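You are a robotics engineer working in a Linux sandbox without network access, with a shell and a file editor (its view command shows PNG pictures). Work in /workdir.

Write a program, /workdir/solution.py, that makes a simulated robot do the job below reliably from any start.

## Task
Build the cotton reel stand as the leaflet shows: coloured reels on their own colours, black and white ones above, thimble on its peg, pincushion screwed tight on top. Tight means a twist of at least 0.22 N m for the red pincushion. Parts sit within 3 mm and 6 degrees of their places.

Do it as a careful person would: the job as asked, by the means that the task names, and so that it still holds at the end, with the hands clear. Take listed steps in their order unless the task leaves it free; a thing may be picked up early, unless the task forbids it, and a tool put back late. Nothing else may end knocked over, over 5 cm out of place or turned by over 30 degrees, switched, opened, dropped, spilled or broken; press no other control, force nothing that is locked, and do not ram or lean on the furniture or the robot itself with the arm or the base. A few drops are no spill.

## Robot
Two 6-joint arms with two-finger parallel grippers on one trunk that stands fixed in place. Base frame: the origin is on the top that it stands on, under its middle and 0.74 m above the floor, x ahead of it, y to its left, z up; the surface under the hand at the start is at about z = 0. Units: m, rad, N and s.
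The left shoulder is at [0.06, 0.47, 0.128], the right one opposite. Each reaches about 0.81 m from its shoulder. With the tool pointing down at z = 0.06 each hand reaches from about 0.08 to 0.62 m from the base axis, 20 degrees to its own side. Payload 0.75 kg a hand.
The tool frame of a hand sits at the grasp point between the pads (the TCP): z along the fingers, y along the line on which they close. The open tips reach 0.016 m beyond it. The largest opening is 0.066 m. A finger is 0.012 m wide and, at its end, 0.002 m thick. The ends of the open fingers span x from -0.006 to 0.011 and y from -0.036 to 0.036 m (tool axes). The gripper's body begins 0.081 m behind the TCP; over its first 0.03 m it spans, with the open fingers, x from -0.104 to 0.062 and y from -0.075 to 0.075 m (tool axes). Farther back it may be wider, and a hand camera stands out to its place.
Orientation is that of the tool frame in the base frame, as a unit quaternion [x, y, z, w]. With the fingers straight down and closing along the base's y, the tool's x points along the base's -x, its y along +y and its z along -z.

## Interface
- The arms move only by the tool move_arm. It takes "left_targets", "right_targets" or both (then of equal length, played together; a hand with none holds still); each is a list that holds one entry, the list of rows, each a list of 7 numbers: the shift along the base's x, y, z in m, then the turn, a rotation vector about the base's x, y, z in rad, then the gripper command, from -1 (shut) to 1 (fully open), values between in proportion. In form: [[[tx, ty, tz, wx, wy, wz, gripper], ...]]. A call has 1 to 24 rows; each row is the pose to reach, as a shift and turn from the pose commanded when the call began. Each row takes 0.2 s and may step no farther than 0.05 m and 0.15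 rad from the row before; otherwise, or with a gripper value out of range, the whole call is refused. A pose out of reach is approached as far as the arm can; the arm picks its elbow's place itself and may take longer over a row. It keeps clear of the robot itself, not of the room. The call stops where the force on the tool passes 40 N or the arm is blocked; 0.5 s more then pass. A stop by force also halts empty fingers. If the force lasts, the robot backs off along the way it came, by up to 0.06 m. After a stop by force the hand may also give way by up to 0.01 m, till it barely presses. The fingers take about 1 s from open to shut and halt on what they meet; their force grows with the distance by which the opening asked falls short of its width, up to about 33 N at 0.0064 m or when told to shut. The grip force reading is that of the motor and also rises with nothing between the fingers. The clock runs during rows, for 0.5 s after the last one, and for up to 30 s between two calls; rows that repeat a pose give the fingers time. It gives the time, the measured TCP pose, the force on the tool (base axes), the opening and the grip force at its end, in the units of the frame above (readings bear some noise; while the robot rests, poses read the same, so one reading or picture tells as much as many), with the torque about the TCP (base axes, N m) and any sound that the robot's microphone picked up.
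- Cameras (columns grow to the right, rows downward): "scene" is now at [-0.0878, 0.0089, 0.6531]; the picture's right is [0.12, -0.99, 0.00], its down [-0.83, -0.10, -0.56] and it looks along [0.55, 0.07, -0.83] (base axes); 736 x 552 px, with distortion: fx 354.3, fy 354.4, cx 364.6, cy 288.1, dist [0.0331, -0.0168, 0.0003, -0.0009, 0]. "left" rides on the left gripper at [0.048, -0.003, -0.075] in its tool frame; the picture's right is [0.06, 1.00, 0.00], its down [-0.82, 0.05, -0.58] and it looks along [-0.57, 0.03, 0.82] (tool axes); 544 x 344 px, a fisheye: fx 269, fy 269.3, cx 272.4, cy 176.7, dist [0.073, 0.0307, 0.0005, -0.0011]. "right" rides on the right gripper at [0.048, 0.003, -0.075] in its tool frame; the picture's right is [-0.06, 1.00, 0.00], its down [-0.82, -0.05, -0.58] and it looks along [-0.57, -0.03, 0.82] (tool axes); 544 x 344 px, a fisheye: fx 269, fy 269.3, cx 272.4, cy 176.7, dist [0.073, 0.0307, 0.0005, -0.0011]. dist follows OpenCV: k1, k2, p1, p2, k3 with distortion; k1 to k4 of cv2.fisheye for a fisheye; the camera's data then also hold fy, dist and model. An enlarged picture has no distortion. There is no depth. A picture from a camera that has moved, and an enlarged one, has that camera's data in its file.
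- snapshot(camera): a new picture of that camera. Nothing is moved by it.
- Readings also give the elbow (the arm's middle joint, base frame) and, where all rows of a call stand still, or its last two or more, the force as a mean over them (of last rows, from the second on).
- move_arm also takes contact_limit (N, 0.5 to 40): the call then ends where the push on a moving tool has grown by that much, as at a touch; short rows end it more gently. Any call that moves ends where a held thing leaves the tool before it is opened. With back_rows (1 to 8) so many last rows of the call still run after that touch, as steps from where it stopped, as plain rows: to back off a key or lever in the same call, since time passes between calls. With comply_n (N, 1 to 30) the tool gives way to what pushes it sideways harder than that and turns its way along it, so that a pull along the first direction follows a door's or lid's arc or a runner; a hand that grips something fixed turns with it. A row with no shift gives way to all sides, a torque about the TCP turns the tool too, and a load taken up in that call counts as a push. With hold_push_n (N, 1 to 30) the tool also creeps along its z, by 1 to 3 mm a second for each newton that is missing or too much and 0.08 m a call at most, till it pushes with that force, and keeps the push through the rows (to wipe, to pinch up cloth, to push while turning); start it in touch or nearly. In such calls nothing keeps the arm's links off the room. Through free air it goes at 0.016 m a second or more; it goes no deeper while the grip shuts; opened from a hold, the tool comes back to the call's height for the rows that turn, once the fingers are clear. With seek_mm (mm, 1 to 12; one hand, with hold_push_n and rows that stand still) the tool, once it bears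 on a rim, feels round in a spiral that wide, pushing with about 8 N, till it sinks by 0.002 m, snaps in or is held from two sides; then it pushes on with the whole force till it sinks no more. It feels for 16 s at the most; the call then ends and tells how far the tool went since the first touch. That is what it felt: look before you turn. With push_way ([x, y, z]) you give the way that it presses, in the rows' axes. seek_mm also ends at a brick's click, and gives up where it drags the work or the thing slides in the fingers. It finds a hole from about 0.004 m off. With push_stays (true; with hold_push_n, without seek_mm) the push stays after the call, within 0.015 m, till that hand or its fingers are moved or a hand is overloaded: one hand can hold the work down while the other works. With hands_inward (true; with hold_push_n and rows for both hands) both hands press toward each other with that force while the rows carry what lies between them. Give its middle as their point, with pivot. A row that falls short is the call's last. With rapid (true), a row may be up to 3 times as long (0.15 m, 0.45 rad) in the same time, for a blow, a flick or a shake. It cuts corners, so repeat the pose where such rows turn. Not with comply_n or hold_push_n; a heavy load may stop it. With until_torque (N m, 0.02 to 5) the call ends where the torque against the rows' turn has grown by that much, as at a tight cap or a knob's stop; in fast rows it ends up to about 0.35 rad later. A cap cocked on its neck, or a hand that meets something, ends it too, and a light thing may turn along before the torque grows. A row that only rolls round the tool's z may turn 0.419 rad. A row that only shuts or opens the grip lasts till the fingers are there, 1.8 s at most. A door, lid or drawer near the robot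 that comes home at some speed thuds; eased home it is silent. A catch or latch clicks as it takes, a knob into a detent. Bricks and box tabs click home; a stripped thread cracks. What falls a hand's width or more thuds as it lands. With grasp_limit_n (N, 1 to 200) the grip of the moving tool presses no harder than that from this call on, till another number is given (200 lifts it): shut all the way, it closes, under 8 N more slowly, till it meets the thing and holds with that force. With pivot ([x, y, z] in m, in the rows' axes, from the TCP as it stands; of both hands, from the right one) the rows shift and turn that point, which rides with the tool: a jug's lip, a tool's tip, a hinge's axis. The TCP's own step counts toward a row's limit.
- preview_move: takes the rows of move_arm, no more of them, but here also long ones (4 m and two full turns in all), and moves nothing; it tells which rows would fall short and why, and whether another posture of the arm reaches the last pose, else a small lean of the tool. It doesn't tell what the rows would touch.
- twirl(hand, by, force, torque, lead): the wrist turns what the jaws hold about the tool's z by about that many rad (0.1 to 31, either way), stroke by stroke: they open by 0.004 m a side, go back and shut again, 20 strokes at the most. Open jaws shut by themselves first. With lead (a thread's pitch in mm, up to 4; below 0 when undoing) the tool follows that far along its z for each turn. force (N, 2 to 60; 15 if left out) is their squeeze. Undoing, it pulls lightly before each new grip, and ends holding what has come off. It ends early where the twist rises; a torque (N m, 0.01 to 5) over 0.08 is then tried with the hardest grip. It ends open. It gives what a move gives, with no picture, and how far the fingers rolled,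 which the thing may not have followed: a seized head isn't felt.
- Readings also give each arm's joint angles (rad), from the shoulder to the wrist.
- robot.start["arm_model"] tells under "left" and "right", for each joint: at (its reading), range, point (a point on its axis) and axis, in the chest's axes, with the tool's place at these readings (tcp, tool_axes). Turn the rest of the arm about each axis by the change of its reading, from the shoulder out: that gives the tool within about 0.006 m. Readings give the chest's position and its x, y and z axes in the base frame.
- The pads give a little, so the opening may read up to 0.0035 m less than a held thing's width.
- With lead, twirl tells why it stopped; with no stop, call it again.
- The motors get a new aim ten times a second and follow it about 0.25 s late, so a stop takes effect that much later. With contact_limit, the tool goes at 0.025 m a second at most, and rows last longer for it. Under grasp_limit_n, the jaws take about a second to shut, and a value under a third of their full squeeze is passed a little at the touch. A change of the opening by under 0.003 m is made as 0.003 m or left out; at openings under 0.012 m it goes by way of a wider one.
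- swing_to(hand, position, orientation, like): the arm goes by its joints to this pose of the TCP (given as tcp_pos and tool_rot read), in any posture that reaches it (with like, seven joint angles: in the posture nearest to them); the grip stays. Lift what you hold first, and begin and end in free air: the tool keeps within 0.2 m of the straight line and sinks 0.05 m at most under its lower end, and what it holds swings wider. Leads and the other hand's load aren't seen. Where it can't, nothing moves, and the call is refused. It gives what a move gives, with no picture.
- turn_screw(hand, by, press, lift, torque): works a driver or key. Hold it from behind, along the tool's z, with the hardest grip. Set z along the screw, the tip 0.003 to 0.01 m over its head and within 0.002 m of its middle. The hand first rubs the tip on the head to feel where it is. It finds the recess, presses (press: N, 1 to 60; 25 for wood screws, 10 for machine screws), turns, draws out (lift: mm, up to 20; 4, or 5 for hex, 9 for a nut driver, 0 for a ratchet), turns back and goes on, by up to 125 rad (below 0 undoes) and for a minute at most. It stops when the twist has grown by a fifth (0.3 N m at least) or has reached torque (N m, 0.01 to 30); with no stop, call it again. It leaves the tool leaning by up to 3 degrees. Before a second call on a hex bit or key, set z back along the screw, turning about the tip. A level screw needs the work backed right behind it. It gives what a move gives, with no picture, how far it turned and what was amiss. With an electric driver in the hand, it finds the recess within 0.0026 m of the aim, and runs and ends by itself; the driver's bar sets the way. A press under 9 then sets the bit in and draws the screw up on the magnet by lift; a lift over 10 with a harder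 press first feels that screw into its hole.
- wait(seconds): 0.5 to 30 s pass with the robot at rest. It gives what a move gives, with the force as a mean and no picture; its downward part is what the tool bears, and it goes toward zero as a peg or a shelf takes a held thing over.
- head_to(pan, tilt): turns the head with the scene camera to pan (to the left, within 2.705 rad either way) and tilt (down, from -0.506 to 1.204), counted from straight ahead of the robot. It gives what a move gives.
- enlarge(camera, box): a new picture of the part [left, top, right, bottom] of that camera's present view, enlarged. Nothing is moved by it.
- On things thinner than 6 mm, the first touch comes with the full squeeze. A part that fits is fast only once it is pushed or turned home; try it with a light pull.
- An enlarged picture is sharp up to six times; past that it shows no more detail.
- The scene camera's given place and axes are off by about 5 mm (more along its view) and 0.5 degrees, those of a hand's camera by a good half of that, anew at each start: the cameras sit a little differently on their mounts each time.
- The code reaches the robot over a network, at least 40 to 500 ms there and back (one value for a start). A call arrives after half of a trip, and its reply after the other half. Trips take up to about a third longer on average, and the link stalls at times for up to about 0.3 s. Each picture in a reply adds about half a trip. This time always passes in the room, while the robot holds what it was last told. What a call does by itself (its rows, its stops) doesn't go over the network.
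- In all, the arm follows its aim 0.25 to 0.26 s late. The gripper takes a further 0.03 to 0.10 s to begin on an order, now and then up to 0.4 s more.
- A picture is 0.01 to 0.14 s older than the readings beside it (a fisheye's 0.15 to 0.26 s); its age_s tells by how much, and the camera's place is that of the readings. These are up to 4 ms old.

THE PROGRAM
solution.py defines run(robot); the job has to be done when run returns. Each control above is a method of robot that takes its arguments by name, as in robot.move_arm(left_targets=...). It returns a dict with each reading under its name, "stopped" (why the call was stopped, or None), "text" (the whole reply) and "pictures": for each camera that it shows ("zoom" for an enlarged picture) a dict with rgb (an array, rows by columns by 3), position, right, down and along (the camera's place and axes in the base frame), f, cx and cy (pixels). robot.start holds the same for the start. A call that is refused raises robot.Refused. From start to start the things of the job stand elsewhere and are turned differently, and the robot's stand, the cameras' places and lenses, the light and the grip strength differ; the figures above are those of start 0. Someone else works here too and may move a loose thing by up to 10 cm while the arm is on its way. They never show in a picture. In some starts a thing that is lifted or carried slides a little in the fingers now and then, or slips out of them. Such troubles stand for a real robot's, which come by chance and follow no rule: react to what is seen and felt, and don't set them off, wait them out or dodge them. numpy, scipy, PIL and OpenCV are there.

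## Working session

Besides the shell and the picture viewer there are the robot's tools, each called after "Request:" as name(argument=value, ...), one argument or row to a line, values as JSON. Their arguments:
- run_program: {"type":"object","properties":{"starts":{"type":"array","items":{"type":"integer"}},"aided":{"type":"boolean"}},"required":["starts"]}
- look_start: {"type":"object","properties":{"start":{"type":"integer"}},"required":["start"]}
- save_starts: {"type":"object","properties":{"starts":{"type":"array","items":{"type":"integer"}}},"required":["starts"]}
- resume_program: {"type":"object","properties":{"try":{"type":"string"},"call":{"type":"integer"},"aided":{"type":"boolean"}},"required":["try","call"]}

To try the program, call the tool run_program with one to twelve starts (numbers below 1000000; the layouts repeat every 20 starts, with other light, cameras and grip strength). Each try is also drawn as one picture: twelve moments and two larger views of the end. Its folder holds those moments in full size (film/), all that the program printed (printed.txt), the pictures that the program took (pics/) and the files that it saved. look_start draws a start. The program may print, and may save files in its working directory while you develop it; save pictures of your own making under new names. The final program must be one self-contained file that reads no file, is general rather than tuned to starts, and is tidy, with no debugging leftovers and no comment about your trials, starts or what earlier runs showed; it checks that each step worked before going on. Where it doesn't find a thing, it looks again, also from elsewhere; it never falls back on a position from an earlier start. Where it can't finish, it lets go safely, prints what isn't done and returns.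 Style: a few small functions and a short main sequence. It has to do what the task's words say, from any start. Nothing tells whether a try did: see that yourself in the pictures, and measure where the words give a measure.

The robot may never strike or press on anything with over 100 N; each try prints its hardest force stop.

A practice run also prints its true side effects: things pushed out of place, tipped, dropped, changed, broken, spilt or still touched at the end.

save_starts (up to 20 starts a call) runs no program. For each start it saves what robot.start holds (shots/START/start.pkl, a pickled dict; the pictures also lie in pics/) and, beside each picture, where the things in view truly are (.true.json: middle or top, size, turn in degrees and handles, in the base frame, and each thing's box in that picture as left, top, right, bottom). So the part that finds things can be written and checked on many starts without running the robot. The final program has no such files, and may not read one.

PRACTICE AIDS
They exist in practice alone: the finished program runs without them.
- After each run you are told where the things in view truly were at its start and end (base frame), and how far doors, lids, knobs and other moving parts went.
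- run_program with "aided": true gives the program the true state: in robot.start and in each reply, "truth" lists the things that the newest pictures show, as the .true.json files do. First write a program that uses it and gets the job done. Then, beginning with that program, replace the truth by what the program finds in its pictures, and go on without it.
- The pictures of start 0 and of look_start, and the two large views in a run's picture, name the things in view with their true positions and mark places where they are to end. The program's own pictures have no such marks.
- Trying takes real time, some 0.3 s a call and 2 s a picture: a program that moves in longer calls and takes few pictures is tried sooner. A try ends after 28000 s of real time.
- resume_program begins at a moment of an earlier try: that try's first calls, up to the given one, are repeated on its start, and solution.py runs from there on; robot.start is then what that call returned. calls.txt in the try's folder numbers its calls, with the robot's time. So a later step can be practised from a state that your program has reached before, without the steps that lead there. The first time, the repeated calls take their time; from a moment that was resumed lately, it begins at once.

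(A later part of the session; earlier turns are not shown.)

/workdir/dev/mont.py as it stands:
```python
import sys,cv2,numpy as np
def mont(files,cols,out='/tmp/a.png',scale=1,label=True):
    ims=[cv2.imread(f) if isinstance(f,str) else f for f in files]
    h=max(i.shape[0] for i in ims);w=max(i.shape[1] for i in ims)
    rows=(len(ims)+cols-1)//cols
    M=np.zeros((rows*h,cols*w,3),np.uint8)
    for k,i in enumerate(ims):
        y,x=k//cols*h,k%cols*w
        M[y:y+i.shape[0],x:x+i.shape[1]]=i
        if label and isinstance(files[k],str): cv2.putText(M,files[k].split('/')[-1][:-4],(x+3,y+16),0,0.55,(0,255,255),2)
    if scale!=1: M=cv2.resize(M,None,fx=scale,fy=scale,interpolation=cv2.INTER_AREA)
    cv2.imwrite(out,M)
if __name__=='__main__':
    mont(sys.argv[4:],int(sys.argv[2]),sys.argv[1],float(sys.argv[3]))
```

```bash
cd /workdir/dev; cat cell.py job.py devlog.py build.py st.py ed.py
```

```text
from plan import *


# ---------------------------------------------------------------- what is known of the table

ROBOT_POSTS = np.array([[-0.02, 0, 0.045, 0.7], [0, 0, 0.06, 0.05]])


class Cell:
    """The robot and the things before it: the stand as far as it is built, the loose parts and the rest."""

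    def __init__(self, robot):
        self.robot, self.arms = robot, [Arm(robot, hand) for hand in ('left', 'right')]
        self.stand, self.loose, self.others = Thing(make_foot(), None), [], []
        self.bases = {FOOT: self.stand}
        self.scene, self.scene_error, self.first_view = None, None, None

    def things(self, without=None):
        return [thing for thing in [*self.bases.values(), *self.loose, *self.others] if thing is not without]

    def posts(self, without=None):
        bases = [[*arm.chain.shoulder[:2], r, top] for arm in self.arms for r, top in ((0.115, 0.02), (0.07, 0.17))]
        return np.vstack([ROBOT_POSTS, bases, *[thing.posts() for thing in self.things(without)]])

    def seat(self, step):
        return self.bases[step.base].pose @ step.seat

    def add(self, step, T):
        """Take note of a part that has been put on. The tier can turn a little on the rod, so it is kept apart."""
        if step.kind is TIER:
            spin = round(gap(T, self.stand.pose)[5] / (np.pi / 2)) * np.pi / 2
            self.bases[TIER] = Thing(make_tier(), nudged(self.seat(step), np.r_[0, 0, 0, UP * (gap(T, self.stand.pose)[5] - spin)]))
        else:
            self.bases[step.base].kind.include(step.kind, step.seat)

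    def move_stand(self, T):
        shift = flat(T, 0) @ inverse(self.stand.pose)
        for base in self.bases.values():
            base.pose = shift @ base.pose

    def withdraw(self, arm):
        """Rise straight up till the hand and what it holds are clear of the things round them."""
        start, spheres, posts, height = arm.tool(), spheres_of(arm), self.posts(), 0
        while clearance(arm.body(arm.posture(raised(start, height)), spheres), posts) < 0.012:
            if height > 0.2 or not arm.allows(arm.posture(raised(start, height + 0.01))):
                break
            height += 0.01
        if height:
            arm.line(raised(start, height + 0.004), 0.012, free=arm.load is None)

    def travel(self, arm, T, margin=0.02):
        """Bring a hand to a pose, after parking the other one."""
        for other in self.arms:
            if other is not arm and not other.parked:
                self.park(other)
        arm.parked = False
        way = route(arm, arm.joints_for(T), self.posts(), margin)
        arm.follow(way[:-1] + [0.9 * way[-1] + 0.1 * way[-2], way[-1]], pace=0.6 if arm.load else 1)

    def park(self, arm):
        goal = arm.joints_for(pointing([0.3, arm.chain.shoulder[1], 0.28], 0, 0.25))
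        known = self.stand.pose is not None
        arm.follow(route(arm, goal, self.posts()) if known else [lifted(arm, arm.joints, 0.26, 0.57), goal])
        arm.parked = True

    def overview(self):
        for arm in self.arms:
            if not arm.parked:
                self.park(arm)
        if self.scene is None:
            self.robot.head_to(pan=0, tilt=1.0)
            self.scene = View(self.robot.snapshot(camera='scene')['pictures']['scene'])
        width, height = self.scene.size
        return Overview([self.enlarge([left, top], [0.283 * width, 0.283 * height])
                         for top in np.linspace(0.235, 0.706, 3) * height for left in np.linspace(0, 0.717, 4) * width])

    def enlarge(self, corner, size):
        box = np.round(np.r_[corner, np.add(corner, size)]).astype(int)
        return self.robot.enlarge(camera='scene', box=box.tolist())['pictures']['zoom']

    def survey(self, kinds):
        """Find the stand, the leaflet and the loose parts anew. The foot also calibrates the scene camera."""
        view = self.overview()
        if self.first_view is None:
            T, score, _ = find_foot(view, FOOT)
            if score < 0.4:
                raise Trouble('the foot was not found')
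            self.stand.pose, self.first_view = flat(T, 0), view
            self.scene_error = self.stand.pose @ inverse(T)
        view.eye = self.scene_error @ view.read
        above = [base for base in self.bases.values() if base is not self.stand]
        spread = [0.01, 0.01, 1e-4, 1e-4, 1e-4, 0.1]
        fits = [locate(view, self.stand.kind, flat(T, 0), spread, 0.02, above) for T in (self.stand.pose, find_foot(view, self.stand.kind)[0])]
        T, score, _ = max(fits, key=lambda fit: fit[1])
        log('survey foot', [round(f[1], 2) for f in fits], mm(gap(T, self.stand.pose))) # dev
        if score < 0.25:
            raise Trouble('the stand was not found')
        self.move_stand(T)
        self.others = find_leaflet(view)
        self.loose = find_parts(view, kinds, [*self.bases.values(), *self.others], view is not self.first_view and self.first_view)
        log('survey', len(self.loose), 'of', len(kinds), keep('map', view, [(t.kind, t.pose, []) for t in self.things()])) # dev

    def watch_stand(self, arm):
        """Follow small moves of the stand with the scene camera."""
        size = self.scene.size / 4.5
        middle = self.scene.pixels(apply(self.stand.pose, [0, 0, 0.04]))
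        view = View(self.enlarge(np.clip(middle - size / 2, 0, self.scene.size - size), size))
        view.eye = self.scene_error @ view.read
        body = arm.body(arm.joints, spheres_of(arm))
        for part in (body[:-8], np.r_[body[5:6], body[-8:]]):
            corners = part[:, None, :3] + (part[:, None, 3:] + 0.002) * np.r_[np.eye(3), -np.eye(3)] * 1.2
            view.covers.append(cv2.convexHull(view.pixels(corners.reshape(-1, 3)).astype(np.float32))[:, 0])
        spread = [0.005, 0.005, 1e-4, 1e-4, 1e-4, 0.05]
        T, score, _ = locate(view, self.stand.kind, self.stand.pose, spread, 0.012, self.things(self.stand))
        log(' watch', score, mm(gap(T, self.stand.pose)), keep('watch', view, [(self.stand.kind, T, self.things(self.stand))])) # dev
        if score < 0.25:
            raise Trouble('the stand is not where it was')
        self.move_stand(T)

    def calibrate(self, arm):
        """Look at the foot from several sides to learn where the hand and its camera truly are."""
        foot, calibration = self.stand.pose, arm.calibration
        azimuth, good = np.arctan2(*(foot[:2, 3] - arm.chain.shoulder[:2])[::-1]), 0
        for yaw, pitch in np.radians([(0, 15), (55, 5), (35, 30), (0, 35), (-35, 30), (-55, 5), (0, 0), (0, 20)]):
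            T = self.viewpoint(arm, azimuth + yaw, pitch, 0.05 if good < 2 else 0.025)
            if T is None:
                continue
            self.travel(arm, T, margin=0.04 if good < 2 else 0.02)
            view = arm.look()
            H = calibration.slopes(view, foot[:3, 3])
            spread = np.sqrt(np.diag(H @ calibration.cover @ H.T)) + 0.002
            T, score, information = locate(view, FOOT, foot, spread, min(2.5 * spread[:3].max(), 0.06), self.loose)
            log(' cal', arm.hand, score, mm(gap(T, foot)), keep('cal', view, [(FOOT, T, self.loose)])) # dev
            if score > 0.45:
                calibration.update(view, T, foot, information)
                good += 1
        log(' state', calibration.state * 1e3) # dev
        if good < 3:
            raise Trouble(f'the {arm.hand} hand does not see the foot')

    def viewpoint(self, arm, yaw, pitch, room):
        """The nearest safe pose, turned like this, from which the hand's camera sees the foot."""
        ray = pointing([0, 0, 0], yaw, pitch + 0.38)[:3, 2]
        for distance in np.arange(0.21, 0.45, 0.015):
            T = pointing(self.stand.pose[:3, 3] - distance * ray, yaw, pitch) @ pose([-0.048, 0, 0.075])
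            q = arm.posture(T)
            if arm.allows(q) and clearance(arm.body(q, hand_spheres(WIDEST)), self.posts()) > room:
                return T

    def free_rests(self, kind, without=None):
        """Poses in which a part could rest on the table with room round it, those nearest to both arms first."""
        grid, posts, spots = np.mgrid[0.1:0.47:0.02, -0.34:0.35:0.02].reshape(2, -1).T, self.posts(without), []
        room = (np.linalg.norm(grid[:, None] - posts[:, :2], axis=2) - posts[:, 2]).min(axis=1) - max(kind.radius, kind.height / 2)
        reach = np.max([np.linalg.norm(grid - arm.chain.shoulder[:2], axis=1) for arm in self.arms], axis=0)
        for i in np.argsort(np.maximum(reach, 0.52) - 2 * np.minimum(room, 0.07)):
            if room[i] > 0.02 and len(spots) < 12 and all(np.linalg.norm(grid[i] - spot) > 0.05 for spot in spots):
                spots.append(grid[i])
        return [pose([*spot, 0], UP * yaw) @ rest for rest in kind.rests for spot in spots
                for yaw in np.radians(range(0, 360, 30) if rest[2, 2] < 0.9 else [0, 30, 60] if kind.square else [0])]
from cell import *


# ---------------------------------------------------------------- handling the parts

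HOVER, SQUEEZE = 0.015, 25
PITCHES = [20, 10, 0, 28, 36, 44, 50, -15, -36, -44, 70, 90, -90, 135, -135]


def pick(cell, arm, thing, pitch):
    """Take a part from the table."""
    kind, held = thing.kind, holding(thing.kind, np.radians(pitch))
    place = best_turn(arm, kind, thing.pose, held, cell.posts())[1]
    arm.opening = min(kind.width + ROOM_TO_GRIP, WIDEST)
    cell.travel(arm, backed_off(place @ inverse(held)))
    view = arm.look()
    spread = [0.005, 0.005, 0.001, 0.005, 0.005, 0.05 if kind.square else 1e-4 if place[2, 2] > 0.9 else 0.15]
    thing.pose, score, _ = locate(view, kind, place, spread, 0.012, cell.things(thing))
    log('pick', kind.name, arm.hand, pitch, score, mm(gap(thing.pose, place)), keep('pick ' + kind.name, view, [(kind, thing.pose, cell.things(thing))])) # dev
    if score < 0.25:
        raise Trouble(f'the {kind.name} is not where it was')
    goal = thing.pose @ inverse(held)
    for distance in (0.02, 0.006, 0):
        arm.line(backed_off(goal, distance))
    arm.settle(goal, kind.pad, 0.0015)
    log('  at', mm(gap(arm.tool(), goal))) # dev
    arm.grip(0, grasp_limit_n=SQUEEZE)
    log('  width', arm.width * 1e3, arm.reply[arm.hand + '_finger_force']) # dev
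    if abs(arm.width + 0.002 - kind.width) > 0.005:
        raise Trouble(f'the {kind.name} was not gripped')
    arm.load = Thing(kind, inverse(arm.tool()) @ thing.pose)
    arm.load.pose[1, 3] -= apply(arm.load.pose, UP * kind.grip)[1]
    cell.loose.remove(thing)
    arm.line(backed_off(goal))


def check_load(arm, view):
    """See how the part sits in the fingers, where it may have slid. Gives it as a thing in the base frame."""
    load, eye = arm.load, view.eye
    view.eye = inverse(arm.tool()) @ eye
    firm = locate(view, load.kind, load.pose, [0.0015, 0.001, 0.0015, 0.02, 0.03, 0.02], 0.003)
    slid = locate(view, load.kind, load.pose, [0.008, 0.001, 0.008, 0.03, 0.2, 0.03], 0.015)
    T, score, _ = slid if slid[1] > firm[1] + 0.08 else firm
    log('  load', firm[1], slid[1], mm(gap(T, load.pose)), 'w', arm.width * 1e3) # dev
    view.eye = eye
    if score < 0.2:
        log('  ', keep('lost ' + load.kind.name, view, [(load.kind, arm.tool() @ T, [])])) # dev
        raise Trouble(f'the {load.kind.name} is not seen in the hand')
    load.pose = T
    return Thing(load.kind, arm.tool() @ T)


def aim_at(cell, arm, step):
    """The step's seat as it lies from the hand, found in one picture with the held part."""
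    cell.watch_stand(arm)
    view, base = arm.look(), cell.bases[step.base]
    blockers = [check_load(arm, view), *cell.things(base)]
    spread = [0.001, 0.001, 0.0007, 0.003, 0.003, 0.07 if step.base is TIER else 0.01]
    T, score, _ = locate(view, base.kind, base.pose, spread, 0.002, blockers)
    log('  stand', score, mm(gap(T @ step.seat, cell.seat(step))), keep('put ' + step.kind.name, view, [(step.kind, blockers[0].pose, []), (base.kind, T, blockers)])) # dev
    if score < 0.25:
        return cell.seat(step)
    if step.base is TIER:
        base.pose = nudged(base.pose, gap(T, base.pose) * [0, 0, 0, 0, 0, 1])
    return flat(T @ step.seat)


def height_over(arm, place):
    return (arm.tool() @ arm.load.pose)[2, 3] - place[2, 3]


def line_up(arm, place, height):
    """Bring the held part's underside to just above this height over the place."""
    goal = place @ inverse(arm.load.pose)
    for more in (0.009, 0.004):
        arm.line(raised(goal, height + more))
    arm.settle(raised(goal, height), arm.load.pose[:3, 3], 0.0007)
    log('  over', mm(gap(arm.tool() @ arm.load.pose, raised(place, height)))) # dev


def slide_down(arm, place, rise):
    """Lower the held part along its peg, stage by stage. Says whether it got to its seat."""
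    goal = place @ inverse(arm.load.pose)
    for height in np.linspace(rise, -0.001, int(rise / 0.024) + 2)[1:]:
        arm.line(raised(goal, height), 0.005, free=False)
        log('  down', mm(gap(arm.tool() @ arm.load.pose, raised(place, height))), np.array(arm.reply[arm.hand + '_force'])) # dev
        if height_over(arm, place) > height + 0.01:
            return False
    if height_over(arm, place) > 0.0015:
        arm.line(raised(goal, -0.003 - height_over(arm, place)), 0.005, free=False)
    check_load(arm, arm.look())
    log('  seat', mm(gap(arm.tool() @ arm.load.pose, place))) # dev
    return height_over(arm, place) < 0.004


def put_on(cell, arm, step):
    """Bring the held part over its peg and lower it onto its seat."""
    place = best_turn(arm, step.kind, cell.seat(step), arm.load.pose, cell.posts(), step.rise + HOVER)[1]
    if place is None:
        raise Trouble(f'the {step.kind.name} is held askew')
    turn = inverse(cell.seat(step)) @ place
    cell.travel(arm, raised(place @ inverse(arm.load.pose), step.rise + HOVER))
    for attempt in range(6):
        place = aim_at(cell, arm, step) @ turn
        feel = pose(turned(UP * 2.4 * attempt)[0] * 0.0012 * (attempt > 1))
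        line_up(arm, feel @ place, step.rise)
        if step.kind is CUSHION or slide_down(arm, feel @ place, step.rise):
            return place
        arm.line(raised(place @ inverse(arm.load.pose), step.rise + HOVER), 0.01, free=False)
    raise Trouble(f'the {step.kind.name} does not go on')


def let_go(cell, arm, place):
    """Open the fingers as far as there is room and lift them off the part. Gives the pose in which it stays."""
    kind = arm.load.kind
    openings = [min(kind.width + more, WIDEST) for more in (0.024, 0.018, 0.013, ROOM_TO_LET_GO)]
    arm.load = None
    arm.grip(next((w for w in openings if clearance(arm.body(arm.joints, hand_spheres(w)), cell.posts()) > 0.003), openings[-1]))
    arm.line(raised(arm.tool(), 0.035), 0.01)
    view = arm.look()
    spread = [0.003, 0.003, 0.0015, 0.01, 0.01, 0.05 if kind.square or place[2, 2] < 0.9 else 1e-3]
    T, score, _ = locate(view, kind, place, spread, 0.005, cell.things())
    log('  check', score, mm(gap(T, place)), 'open', arm.opening * 1e3, keep('check ' + kind.name, view, [(kind, T, cell.things())])) # dev
    if score < 0.2:
        raise Trouble(f'the {kind.name} did not stay')
    return T


def put_down(cell, arm, rests):
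    """Put the held part on the table, in the first of these poses that the hand can bring it to."""
    kind = arm.load.kind
    places = (best_turn(arm, kind, rest, arm.load.pose, cell.posts(), 0.05)[1] for rest in rests)
    place = next((place for place in places if place is not None), None)
    if place is None:
        raise Trouble(f'there is no room to put the {kind.name} down')
    cell.travel(arm, raised(place @ inverse(arm.load.pose), 0.03))
    check_load(arm, arm.look())
    line_up(arm, place, 0.002)
    arm.line(raised(place @ inverse(arm.load.pose), -0.002), 0.005, free=False)
    log('  put down', mm(gap(arm.tool() @ arm.load.pose, place))) # dev
    cell.loose.append(Thing(kind, nudged(place, gap(let_go(cell, arm, place), place) * [1, 1, 0, 0, 0, 1])))
    cell.withdraw(arm)


def next_move(cell, step):
    """The part to take next, its grip, and where to put it down if it can't go straight to its seat."""
    kind = step.kind
    pitches = [0, 4, 8, 12, 16] if kind is CUSHION else PITCHES[:6]
    takings = {thing: grips(cell.arms, kind, thing.pose, cell.posts(), pitches + PITCHES) for thing in cell.loose if thing.kind is kind}
    if not takings:
        raise Trouble(f'no {kind.name} was found')
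    ways = {grip: (merit, None) for grip, merit in grips(cell.arms, kind, cell.seat(step), cell.posts(), pitches, step.rise + HOVER).items()}
    stops = None
    for _ in range(4):
        moves = [(merits[grip] + ways[grip][0], thing, grip) for thing, merits in takings.items() for grip in merits if grip in ways]
        if moves:
            _, thing, grip = max(moves, key=lambda move: move[0])
            return thing, grip, ways[grip][1]
        stops = stops or [(rest, grips(cell.arms, kind, rest, cell.posts(), pitches + PITCHES)) for rest in cell.free_rests(kind)]
        further = [(merits[grip] + merits[onward] + ways[onward][0], grip, rest) for rest, merits in stops
                   for onward in merits if onward in ways for grip in merits]
        ways = {grip: (merit, rest) for merit, grip, rest in sorted(further, key=lambda way: way[0])} | ways
    raise Trouble(f'the {kind.name} cannot be brought to its place')


def fetch(cell, step):
    """Get the step's part into a hand that can put it on, by way of free spots if need be."""
    for _ in range(6):
        thing, (arm, pitch), rest = next_move(cell, step)
        pick(cell, arm, thing, pitch)
        if rest is None:
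            return arm
        put_down(cell, arm, [rest])
    raise Trouble(f'the {step.kind.name} does not get into the right hand')


def fit_part(cell, step):
    arm = fetch(cell, step)
    place = put_on(cell, arm, step)
    if step.kind is CUSHION:
        return screw(cell, arm, place)
    T = let_go(cell, arm, place)
    if np.linalg.norm(T[:3, 3] - place[:3, 3]) > 0.006:
        raise Trouble(f'the {step.kind.name} is off its seat')
    cell.add(step, T)
    cell.withdraw(arm)


def screw(cell, arm, place):
    save_state(cell, 18) # dev


def start_afresh(cell, kinds):
    """Empty the hands and look where everything is."""
    for arm in cell.arms:
        if arm.load and arm.width < arm.load.kind.width - 0.008:
            arm.load = None
        if not arm.parked:
            if not arm.load and arm.opening == 0:
                arm.grip(arm.width + ROOM_TO_GRIP)
            cell.withdraw(arm)
    held = [arm.load.kind for arm in cell.arms if arm.load]
    cell.survey([kind for i, kind in enumerate(kinds) if i or kind not in held])
    for arm in cell.arms:
        if arm.load:
            put_down(cell, arm, cell.free_rests(arm.load.kind))


def do_step(cell, index):
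    """Fit one part, starting afresh whenever something goes wrong."""
    for attempt in range(4):
        try:
            if attempt:
                start_afresh(cell, [step.kind for step in STEPS[index:]])
            return fit_part(cell, STEPS[index])
        except Trouble as trouble:
            log('TROUBLE', trouble, 'call', cell.robot.n) # dev
            save_state(cell, 100 * (attempt + 1) + index) # dev
            last = trouble
    raise last


def run(robot):
    robot = Counted(robot) # dev
    cell = Cell(robot)
    try:
        cell.survey([step.kind for step in STEPS])
        for arm in cell.arms:
            cell.calibrate(arm)
        for index in range(len(STEPS)):
            save_state(cell, index) # dev
            do_step(cell, index)
    except Trouble as trouble:
        print(trouble)
import time as _time # dev
_T0 = _time.time() # dev
_N = [0] # dev
def log(*a): # dev
    np.set_printoptions(precision=2, suppress=True, linewidth=250) # dev
    with open('log.txt', 'a') as f: print('%4d' % (_time.time() - _T0), *['%.2f' % x if isinstance(x, (float, np.floating)) else x for x in a], file=f) # dev
def mm(g): return np.r_[g[:3] * 1e3, np.degrees(g[3:])].round(1) # dev
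def keep(name, view, items): # dev
    import pickle # dev
    _N[0] += 1 # dev
    im = np.ascontiguousarray(np.asarray(view.data['rgb'])[:, :, ::-1]); k = 2 if im.shape[1] < 600 else 1 # dev
    im = cv2.resize(im, None, fx=k, fy=k, interpolation=cv2.INTER_CUBIC) # dev
    for shape, T, bl in items: # dev
        P, px, n, st, _ = visible_edges(view, shape, T, bl) # dev
        if len(px): # dev
            for p, o, g in zip(px, *edge_offsets(view, px, n, st, 1.5)): # dev
                cv2.circle(im, tuple(np.round(((p + .5) * k - .5) * 16).astype(int)), 20, (0, 255, 0) if g > .3 and abs(o) < 1.2 else (255, 0, 255) if g > .3 else (255, 120, 0), -1, cv2.LINE_AA, 4) # dev
    for h in view.covers: cv2.polylines(im, [np.round(np.clip(h, -5000, 5000) * k).astype(np.int32)], True, (0, 255, 255)) # dev
    cv2.imwrite('k%03d_%s.jpg' % (_N[0], name.replace(' ', '_')), im) # dev
    d = dict(view.data); d['rgb'] = cv2.imencode('.png', np.asarray(d['rgb']))[1] # dev
    pickle.dump((d, view.eye, view.covers, [(getattr(s, 'name', ''), T, [(b.kind.name, b.pose) for b in bl]) for s, T, bl in items]), open('k%03d.pkl' % _N[0], 'wb')) # dev
    return 'k%03d' % _N[0] # dev
class Counted: # dev
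    def __init__(s, robot): s.r, s.n, s.start, s.Refused = robot, 0, robot.start, robot.Refused # dev
    def __getattr__(s, name): # dev
        def call(**k): # dev
            s.n += 1; r = getattr(s.r, name)(**k) # dev
            if r.get('stopped'): log('STOP', s.n, name, r['stopped']) # dev
            m = [l for l in r.get('text', '').split('\n') if 'sound' in l.lower() or 'microphone' in l.lower()] # dev
            if m: log('SOUND', s.n, m) # dev
            return r # dev
        return call # dev
def _pickler(base, f, robot): # dev
    G = {k: v for k, v in globals().items() if isinstance(v, type) and v.__module__ == View.__module__} # dev
    G.update({'kind ' + k.name: k for k in [FOOT, LEAFLET] + [s.kind for s in STEPS]}, robot=robot) # dev
    ids = {id(v): k for k, v in G.items()} # dev
    class P(base): # dev
        def persistent_id(s, o): return ids.get(id(o)) # dev
        def persistent_load(s, k): return G[k] # dev
    return P(f) # dev
def save_state(cell, i): # dev
    import pickle # dev
    if type(cell.robot.r).__name__ != 'R': # dev
        m = cell.first_view; cell.first_view = None # dev
        if i == 0: pickle.dump(dict(m.data), open('first.pkl', 'wb')) # dev
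        sc = cell.scene; rgb, cell.scene.rgb = sc.rgb, None; d = sc.data; sc.data = dict(d, rgb=None) # dev
        for a in cell.arms: a.reply = {k: v for k, v in a.reply.items() if k not in ('pictures', 'truth')} # dev
        with open('state%02d.pkl' % i, 'wb') as f: _pickler(pickle.Pickler, f, cell.robot).dump(cell) # dev
        cell.first_view = m # dev
    log('== step', i, 'call', cell.robot.n) # dev
def load_state(robot, path): # dev
    import pickle # dev
    with open(path, 'rb') as f: cell = _pickler(pickle.Unpickler, f, robot).load() # dev
    import os # dev
    d = pickle.load(open(os.path.dirname(path) + '/first.pkl', 'rb')); cell.first_view = Overview([d]) # dev
    return cell # dev
import sys,re
final='--final' in sys.argv
mods=[a for a in sys.argv[1:] if not a.startswith('--')]
out=[]
def add(name,seen=set()):
    if name in seen: return
    seen.add(name);body=[]
    for l in open(f'/workdir/dev/{name}.py').read().split('\n'):
        m=re.match(r'from (\w+) import \*',l)
        if m: add(m[1]);continue
        if final and l.rstrip().endswith('# dev'): continue
        body.append(l)
    out.append('\n'.join(body).strip('\n'))
for m in mods: add(m)
open('/workdir/solution.py','w').write('\n\n\n'.join(out)+'\n')
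import py_compile;py_compile.compile('/workdir/solution.py',cfile='/tmp/x.pyc',doraise=True)
print('built',sum(o.count('\n')+3 for o in out),'lines')
"""helpers to load a saved dev state offline with the built solution"""
import sys,os,pickle,glob,importlib.util,numpy as np,cv2
np.set_printoptions(precision=3,suppress=True,linewidth=200)
def load(path='/workdir/solution.py'):
    spec=importlib.util.spec_from_file_location('S',path);S=importlib.util.module_from_spec(spec);sys.modules['S']=S;spec.loader.exec_module(S);S.log=lambda *a:print(*a);return S
def view(S,run,k):
    d,eye,covers,items=pickle.load(open(f'/workdir/runs/{run}/k{k:03d}.pkl','rb'));d=dict(d,rgb=cv2.imdecode(d['rgb'],1));v=S.View(d);v.eye=eye;v.covers=covers;return v,items
def sub(p,a,b,n=1):
    p='/workdir/dev/'+p;s=open(p).read();assert s.count(a)>=1,(p,a);open(p,'w').write(s.replace(a,b) if n==0 else s.replace(a,b,n))
def cut(p,a,b,new):
    """replace from the start of a up to (not including) b; b=None: to the end"""
    p='/workdir/dev/'+p;s=open(p).read();i=s.index(a);j=s.index(b,i+1) if b else len(s);open(p,'w').write(s[:i]+new+s[j:])
```

```bash
cd /workdir/runs; for s in 0 3 10 11 12 13 14 15 16 17 18 19; do echo "#### $s"; grep -E "TROUBLE|STOP|SOUND" 013_start$s/log.txt | cut -c1-170 | head -14; tail -1 013_start$s/log.txt | cut -c1-100; done; ls 013_start0 | head -30
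```

```text
#### 0
 425 STOP 255 move_arm stopped in row 17 (left hand): the held thing left the tool; the commanded pose is now the measured one
 425 TROUBLE the left arm was stopped: stopped in row 17 (left hand): the held thing left the tool; the commanded pose is now the measured one call 255
 767 TROUBLE the black reel is not seen in the hand call 447
1053 STOP 569 move_arm stopped in row 7 (left hand): the held thing left the tool; the commanded pose is now the measured one
1053 TROUBLE the left arm was stopped: stopped in row 7 (left hand): the held thing left the tool; the commanded pose is now the measured one call 569
1154 == step 18 call 640
#### 3
 336 TROUBLE the purple reel was not gripped call 199
 365 TROUBLE the purple reel was not gripped call 225
 396 TROUBLE the purple reel was not gripped call 252
 422 TROUBLE the purple reel is not where it was call 270
 422 == step 406 call 270
#### 10
  93 TROUBLE the stand is not where it was call 62
 616 TROUBLE the black reel is not seen in the hand call 374
 955 == step 18 call 537
#### 11
 841 == step 18 call 447
#### 12
  73 TROUBLE the thimble is not where it was call 45
 441 TROUBLE the pink reel is not seen in the hand call 252
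 473 TROUBLE the pink reel is not seen in the hand call 268
 516 TROUBLE the pink reel did not stay call 295
 552 STOP 319 move_arm stopped in row 5 (left hand): the held thing left the tool; the commanded pose is now the measured one
 552 TROUBLE the left arm was stopped: stopped in row 5 (left hand): the held thing left the tool; the commanded pose is now the measured one call 319
 552 == step 407 call 319
#### 13
 311 TROUBLE the pink reel was not gripped call 215
 813 == step 18 call 478
#### 14
 838 TROUBLE the white reel is not seen in the hand call 411
 867 TROUBLE the white reel is not seen in the hand call 428
 896 TROUBLE the white reel is not seen in the hand call 444
 925 TROUBLE the white reel is not seen in the hand call 460
 925 == step 415 call 460
#### 15
 686 TROUBLE the black reel is not seen in the hand call 367
 716 TROUBLE the black reel is not seen in the hand call 385
 741 TROUBLE the black reel is not seen in the hand call 402
 766 TROUBLE the black reel is not seen in the hand call 419
 766 == step 414 call 419
#### 16
 266 STOP 155 move_arm stopped in row 9 (right hand): the held thing left the tool; the commanded pose is now the measured one
 266 TROUBLE the right arm was stopped: stopped in row 9 (right hand): the held thing left the tool; the commanded pose is now the measured one call 155
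 949 == step 18 call 484
#### 17
1060 == step 18 call 481
#### 18
  76 TROUBLE the thimble was not gripped call 54
 104 TROUBLE the thimble was not gripped call 79
 133 TROUBLE the thimble was not gripped call 103
 135 STOP 105 move_arm stopped in row 7 (left hand): the force on the tool passed its limit at 57 N (the readings are from after the stop); the commanded pose is now the 
 135 TROUBLE the left arm was stopped: stopped in row 7 (left hand): the force on the tool passed its limit at 57 N (the readings are from after the stop); the commanded 
 135 == step 400 call 105
#### 19
 327 TROUBLE the pink reel was not gripped call 207
 617 TROUBLE the black reel is not seen in the hand call 355
 685 TROUBLE the black reel is not seen in the hand call 399
 749 TROUBLE the black reel is not seen in the hand call 441
 815 TROUBLE the black reel is not seen in the hand call 484
 815 == step 412 call 484
calls.txt
film
film.png
first.pkl
k001.pkl
k001_map.jpg
k002.pkl
k002_cal.jpg
k003.pkl
k003_cal.jpg
k004.pkl
k004_cal.jpg
k005.pkl
k005_cal.jpg
k006.pkl
k006_cal.jpg
k007.pkl
k007_cal.jpg
k008.pkl
k008_cal.jpg
k009.pkl
k009_cal.jpg
k010.pkl
k010_cal.jpg
k011.pkl
k011_cal.jpg
k012.pkl
k012_cal.jpg
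k013.pkl
k013_cal.jpg
```

```bash
cd /workdir/runs; echo "### 3"; grep -n -A40 "== step 6 " 013_start3/log.txt | cut -c1-200 | head -40; echo "### 18"; tail -28 013_start18/log.txt | cut -c1-200; echo "### 13"; grep -B4 -A8 "TROUBLE" 013_start13/log.txt | cut -c1-200; echo '### 19';  grep -B4 -A8 "not gripped" 013_start19/log.txt | cut -c1-200
```

```text
### 3
107: 328 == step 6 call 191
108- 331 pick purple reel left 20 0.69 [ 0.1 -0.2 -1.6  0.  -0.1 -0. ] k042
109- 335   at [ 0.8  0.5  1.  -0.1 -0.6 -0.3]
110- 336   width 0.00 21.30
111- 336 TROUBLE the purple reel was not gripped call 199
112- 336 == step 106 call 199
113- 349 survey foot [np.float64(0.64), np.float64(0.64)] [-0.1 -0.  -0.   0.  -0.   0. ]
114- 352 found pur 0.65 pin 0.43 red 0.64 ora 0.60 tie 0.64 sho 0.63 bla 0.62 whi 0.56 bla 0.62 whi 0.53 was 0.61 pin 0.46
115- 352 survey 12 of 12 k043
116- 359 pick purple reel left 20 0.71 [-1.9 -0.4 -1.6 -0.   0.  -0. ] k044
117- 364   at [ 1.4  1.6 33.5  0.5  1.2 -0.1]
118- 365   width 0.00 18.70
119- 365 TROUBLE the purple reel was not gripped call 225
120- 365 == step 206 call 225
121- 380 survey foot [np.float64(0.64), np.float64(0.64)] [-0.  0. -0.  0. -0.  0.]
122- 383 found pur 0.65 pin 0.43 red 0.65 ora 0.60 tie 0.64 sho 0.63 bla 0.59 whi 0.56 bla 0.62 whi 0.52 was 0.61 pin 0.46
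123- 383 survey 12 of 12 k045
124- 390 pick purple reel left 20 0.70 [-1.4 -0.7 -1.8 -0.   0.1  0. ] k046
125- 395   at [-19.9  23.6  70.7   2.   -3.5   0.7]
126- 396   width 0.00 20.60
127- 396 TROUBLE the purple reel was not gripped call 252
128- 396 == step 306 call 252
129- 411 survey foot [np.float64(0.64), np.float64(0.64)] [ 0. -0. -0.  0. -0. -0.]
130- 414 found pur 0.64 pin 0.42 red 0.64 ora 0.60 tie 0.64 sho 0.63 bla 0.62 whi 0.56 bla 0.59 whi 0.52 was 0.61 pin 0.46
131- 414 survey 12 of 12 k047
132- 422 pick purple reel left 20 0.00 [0. 0. 0. 0. 0. 0.] k048
133- 422 TROUBLE the purple reel is not where it was call 270
134- 422 == step 406 call 270
### 18
  64  cal right 0.78 [ 0.3 -0.3 -0.1 -0.1 -0.2  0.1] k013
  66  cal right 0.82 [ 0.1 -0.1 -0.  -0.1 -0.2 -0.1] k014
  66  state [  1.73   1.63  -1.54   2.16 -10.83  -7.78 -15.26   2.79  -5.74  87.13 -33.51  17.42   7.84   8.13   0.72   1.73  -5.45   0.22]
  66 == step 0 call 43
  71 pick thimble left 28 0.59 [-1.7  0.8 -0.2 -0.  -0.   0. ] k015
  75   at [-1.9 -0.2 18.8 -2.1 -0.7 -1.9]
  76   width 0.00 17.20
  76 TROUBLE the thimble was not gripped call 54
  76 == step 100 call 54
  89 survey foot [np.float64(0.84), np.float64(0.84)] [ 0. -0. -0.  0. -0.  0.]
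  93 found thi 0.48 lon 0.59 yel 0.52 gre 0.61 tea 0.60 blu 0.61 pur 0.62 pin 0.46 red 0.63 ora 0.61 tie 0.63 sho 0.60 bla 0.61 whi 0.58 bla 0.62 whi 0.56 was 0.57 pin 0.49
  93 survey 18 of 18 k016
  99 pick thimble left 28 0.62 [-2.2  0.8 -0.1 -0.  -0.  -0. ] k017
 104   at [-10.8  -6.3  31.3 -13.2   1.7  -2.9]
 104   width 0.00 17.00
 104 TROUBLE the thimble was not gripped call 79
 104 == step 200 call 79
 116 survey foot [np.float64(0.84), np.float64(0.84)] [ 0. -0. -0.  0. -0. -0.]
 121 found thi 0.33 lon 0.59 yel 0.51 gre 0.61 tea 0.60 blu 0.61 pur 0.62 pin 0.46 red 0.63 ora 0.62 tie 0.62 sho 0.60 bla 0.61 whi 0.58 bla 0.61 whi 0.56 was 0.58 pin 0.51
 121 survey 18 of 18 k018
 127 pick thimble left 28 0.56 [-2.3  1.  -0.1 -0.  -0.  -0. ] k019
 132   at [ -4.9  -9.6  76.4 -25.8  -2.6  12.8]
 133   width 0.00 17.40
 133 TROUBLE the thimble was not gripped call 103
 133 == step 300 call 103
 135 STOP 105 move_arm stopped in row 7 (left hand): the force on the tool passed its limit at 57 N (the readings are from after the stop); the commanded pose is now the measured one
 135 TROUBLE the left arm was stopped: stopped in row 7 (left hand): the force on the tool passed its limit at 57 N (the readings are from after the stop); the commanded pose is now the measured one c
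 135 == step 400 call 105
### 13
 304 == step 7 call 208
 308 pick pink reel right 20 0.60 [ 0.1  2.2 -0.7  0.  -0.   0. ] k044
 310   at [-1.1 -0.6 -0.2 -0.5  0.2  0.1]
 311   width 0.00 20.20
 311 TROUBLE the pink reel was not gripped call 215
 311 == step 107 call 215
 322 survey foot [np.float64(0.59), np.float64(0.59)] [-0.1 -0.  -0.   0.  -0.  -0.1]
 326 found pin 0.45 red 0.63 ora 0.58 tie 0.59 sho 0.61 bla 0.62 whi 0.58 bla 0.60 whi 0.60 was 0.58 pin 0.45
 326 survey 11 of 11 k045
 332 pick pink reel right 20 0.61 [ 0.2  2.  -0.4  0.  -0.  -0. ] k046
 334   at [ 0.1 -0.5  0.6 -0.2  0.  -0. ]
 335   width 29.50 26.10
 341  watch 0.52 [ 0.1  0.   0.  -0.  -0.  -0. ] k047
### 19
 321 == step 7 call 201
 324 pick pink reel left 20 0.47 [ 2.  -0.7 -0.7 -0.  -0.  -0. ] k046
 327   at [ 1.1 -0.9  0.5 -0.1 -0.1 -0.5]
 327   width 0.00 16.00
 327 TROUBLE the pink reel was not gripped call 207
 327 == step 107 call 207
 340 survey foot [np.float64(0.59), np.float64(0.59)] [-0.1  0.  -0.  -0.   0.   0.1]
 343 found pin 0.45 red 0.66 ora 0.58 tie 0.69 sho 0.57 bla 0.58 whi 0.58 bla 0.58 whi 0.56 was 0.56 pin 0.43
 343 survey 11 of 11 k047
 347 pick pink reel left 20 0.50 [ 3.1 -0.6 -0.4 -0.  -0.   0. ] k048
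 350   at [ 0.1 -0.2  0.2  0.  -0.2 -0.2]
 351   width 30.40 21.90
 358  watch 0.54 [ 0.  0.  0.  0.  0. -0.] k049
```

```bash
cd /workdir/runs; python3 ../dev/mont.py /tmp/m.png 2 0.5 013_start18/k016_map.jpg 013_start3/k043_map.jpg 013_start18/k015*.jpg 013_start3/k044*.jpg; grep -n "" 013_start18/calls.txt | sed -n 44,58p | cut -c1-260; cat 013_start18/printed.txt | head -20 | cut -c1-400
```

```text
44:44 66.6 s move_arm
45:45 69.3 s move_arm
46:46 69.5 s snapshot
47:47 71.5 s move_arm
48:48 72.5 s move_arm
49:49 73.6 s move_arm
50:50 74.6 s move_arm
51:51 75.7 s move_arm
52:52 76.7 s move_arm
53:53 77.7 s move_arm
54:54 78.9 s move_arm
55:55 80.0 s move_arm
56:56 81.6 s move_arm
57:57 84.3 s move_arm
58:58 84.4 s enlarge
the left arm was stopped: stopped in row 7 (left hand): the force on the tool passed its limit at 57 N (the readings are from after the stop); the commanded pose is now the measured one
```

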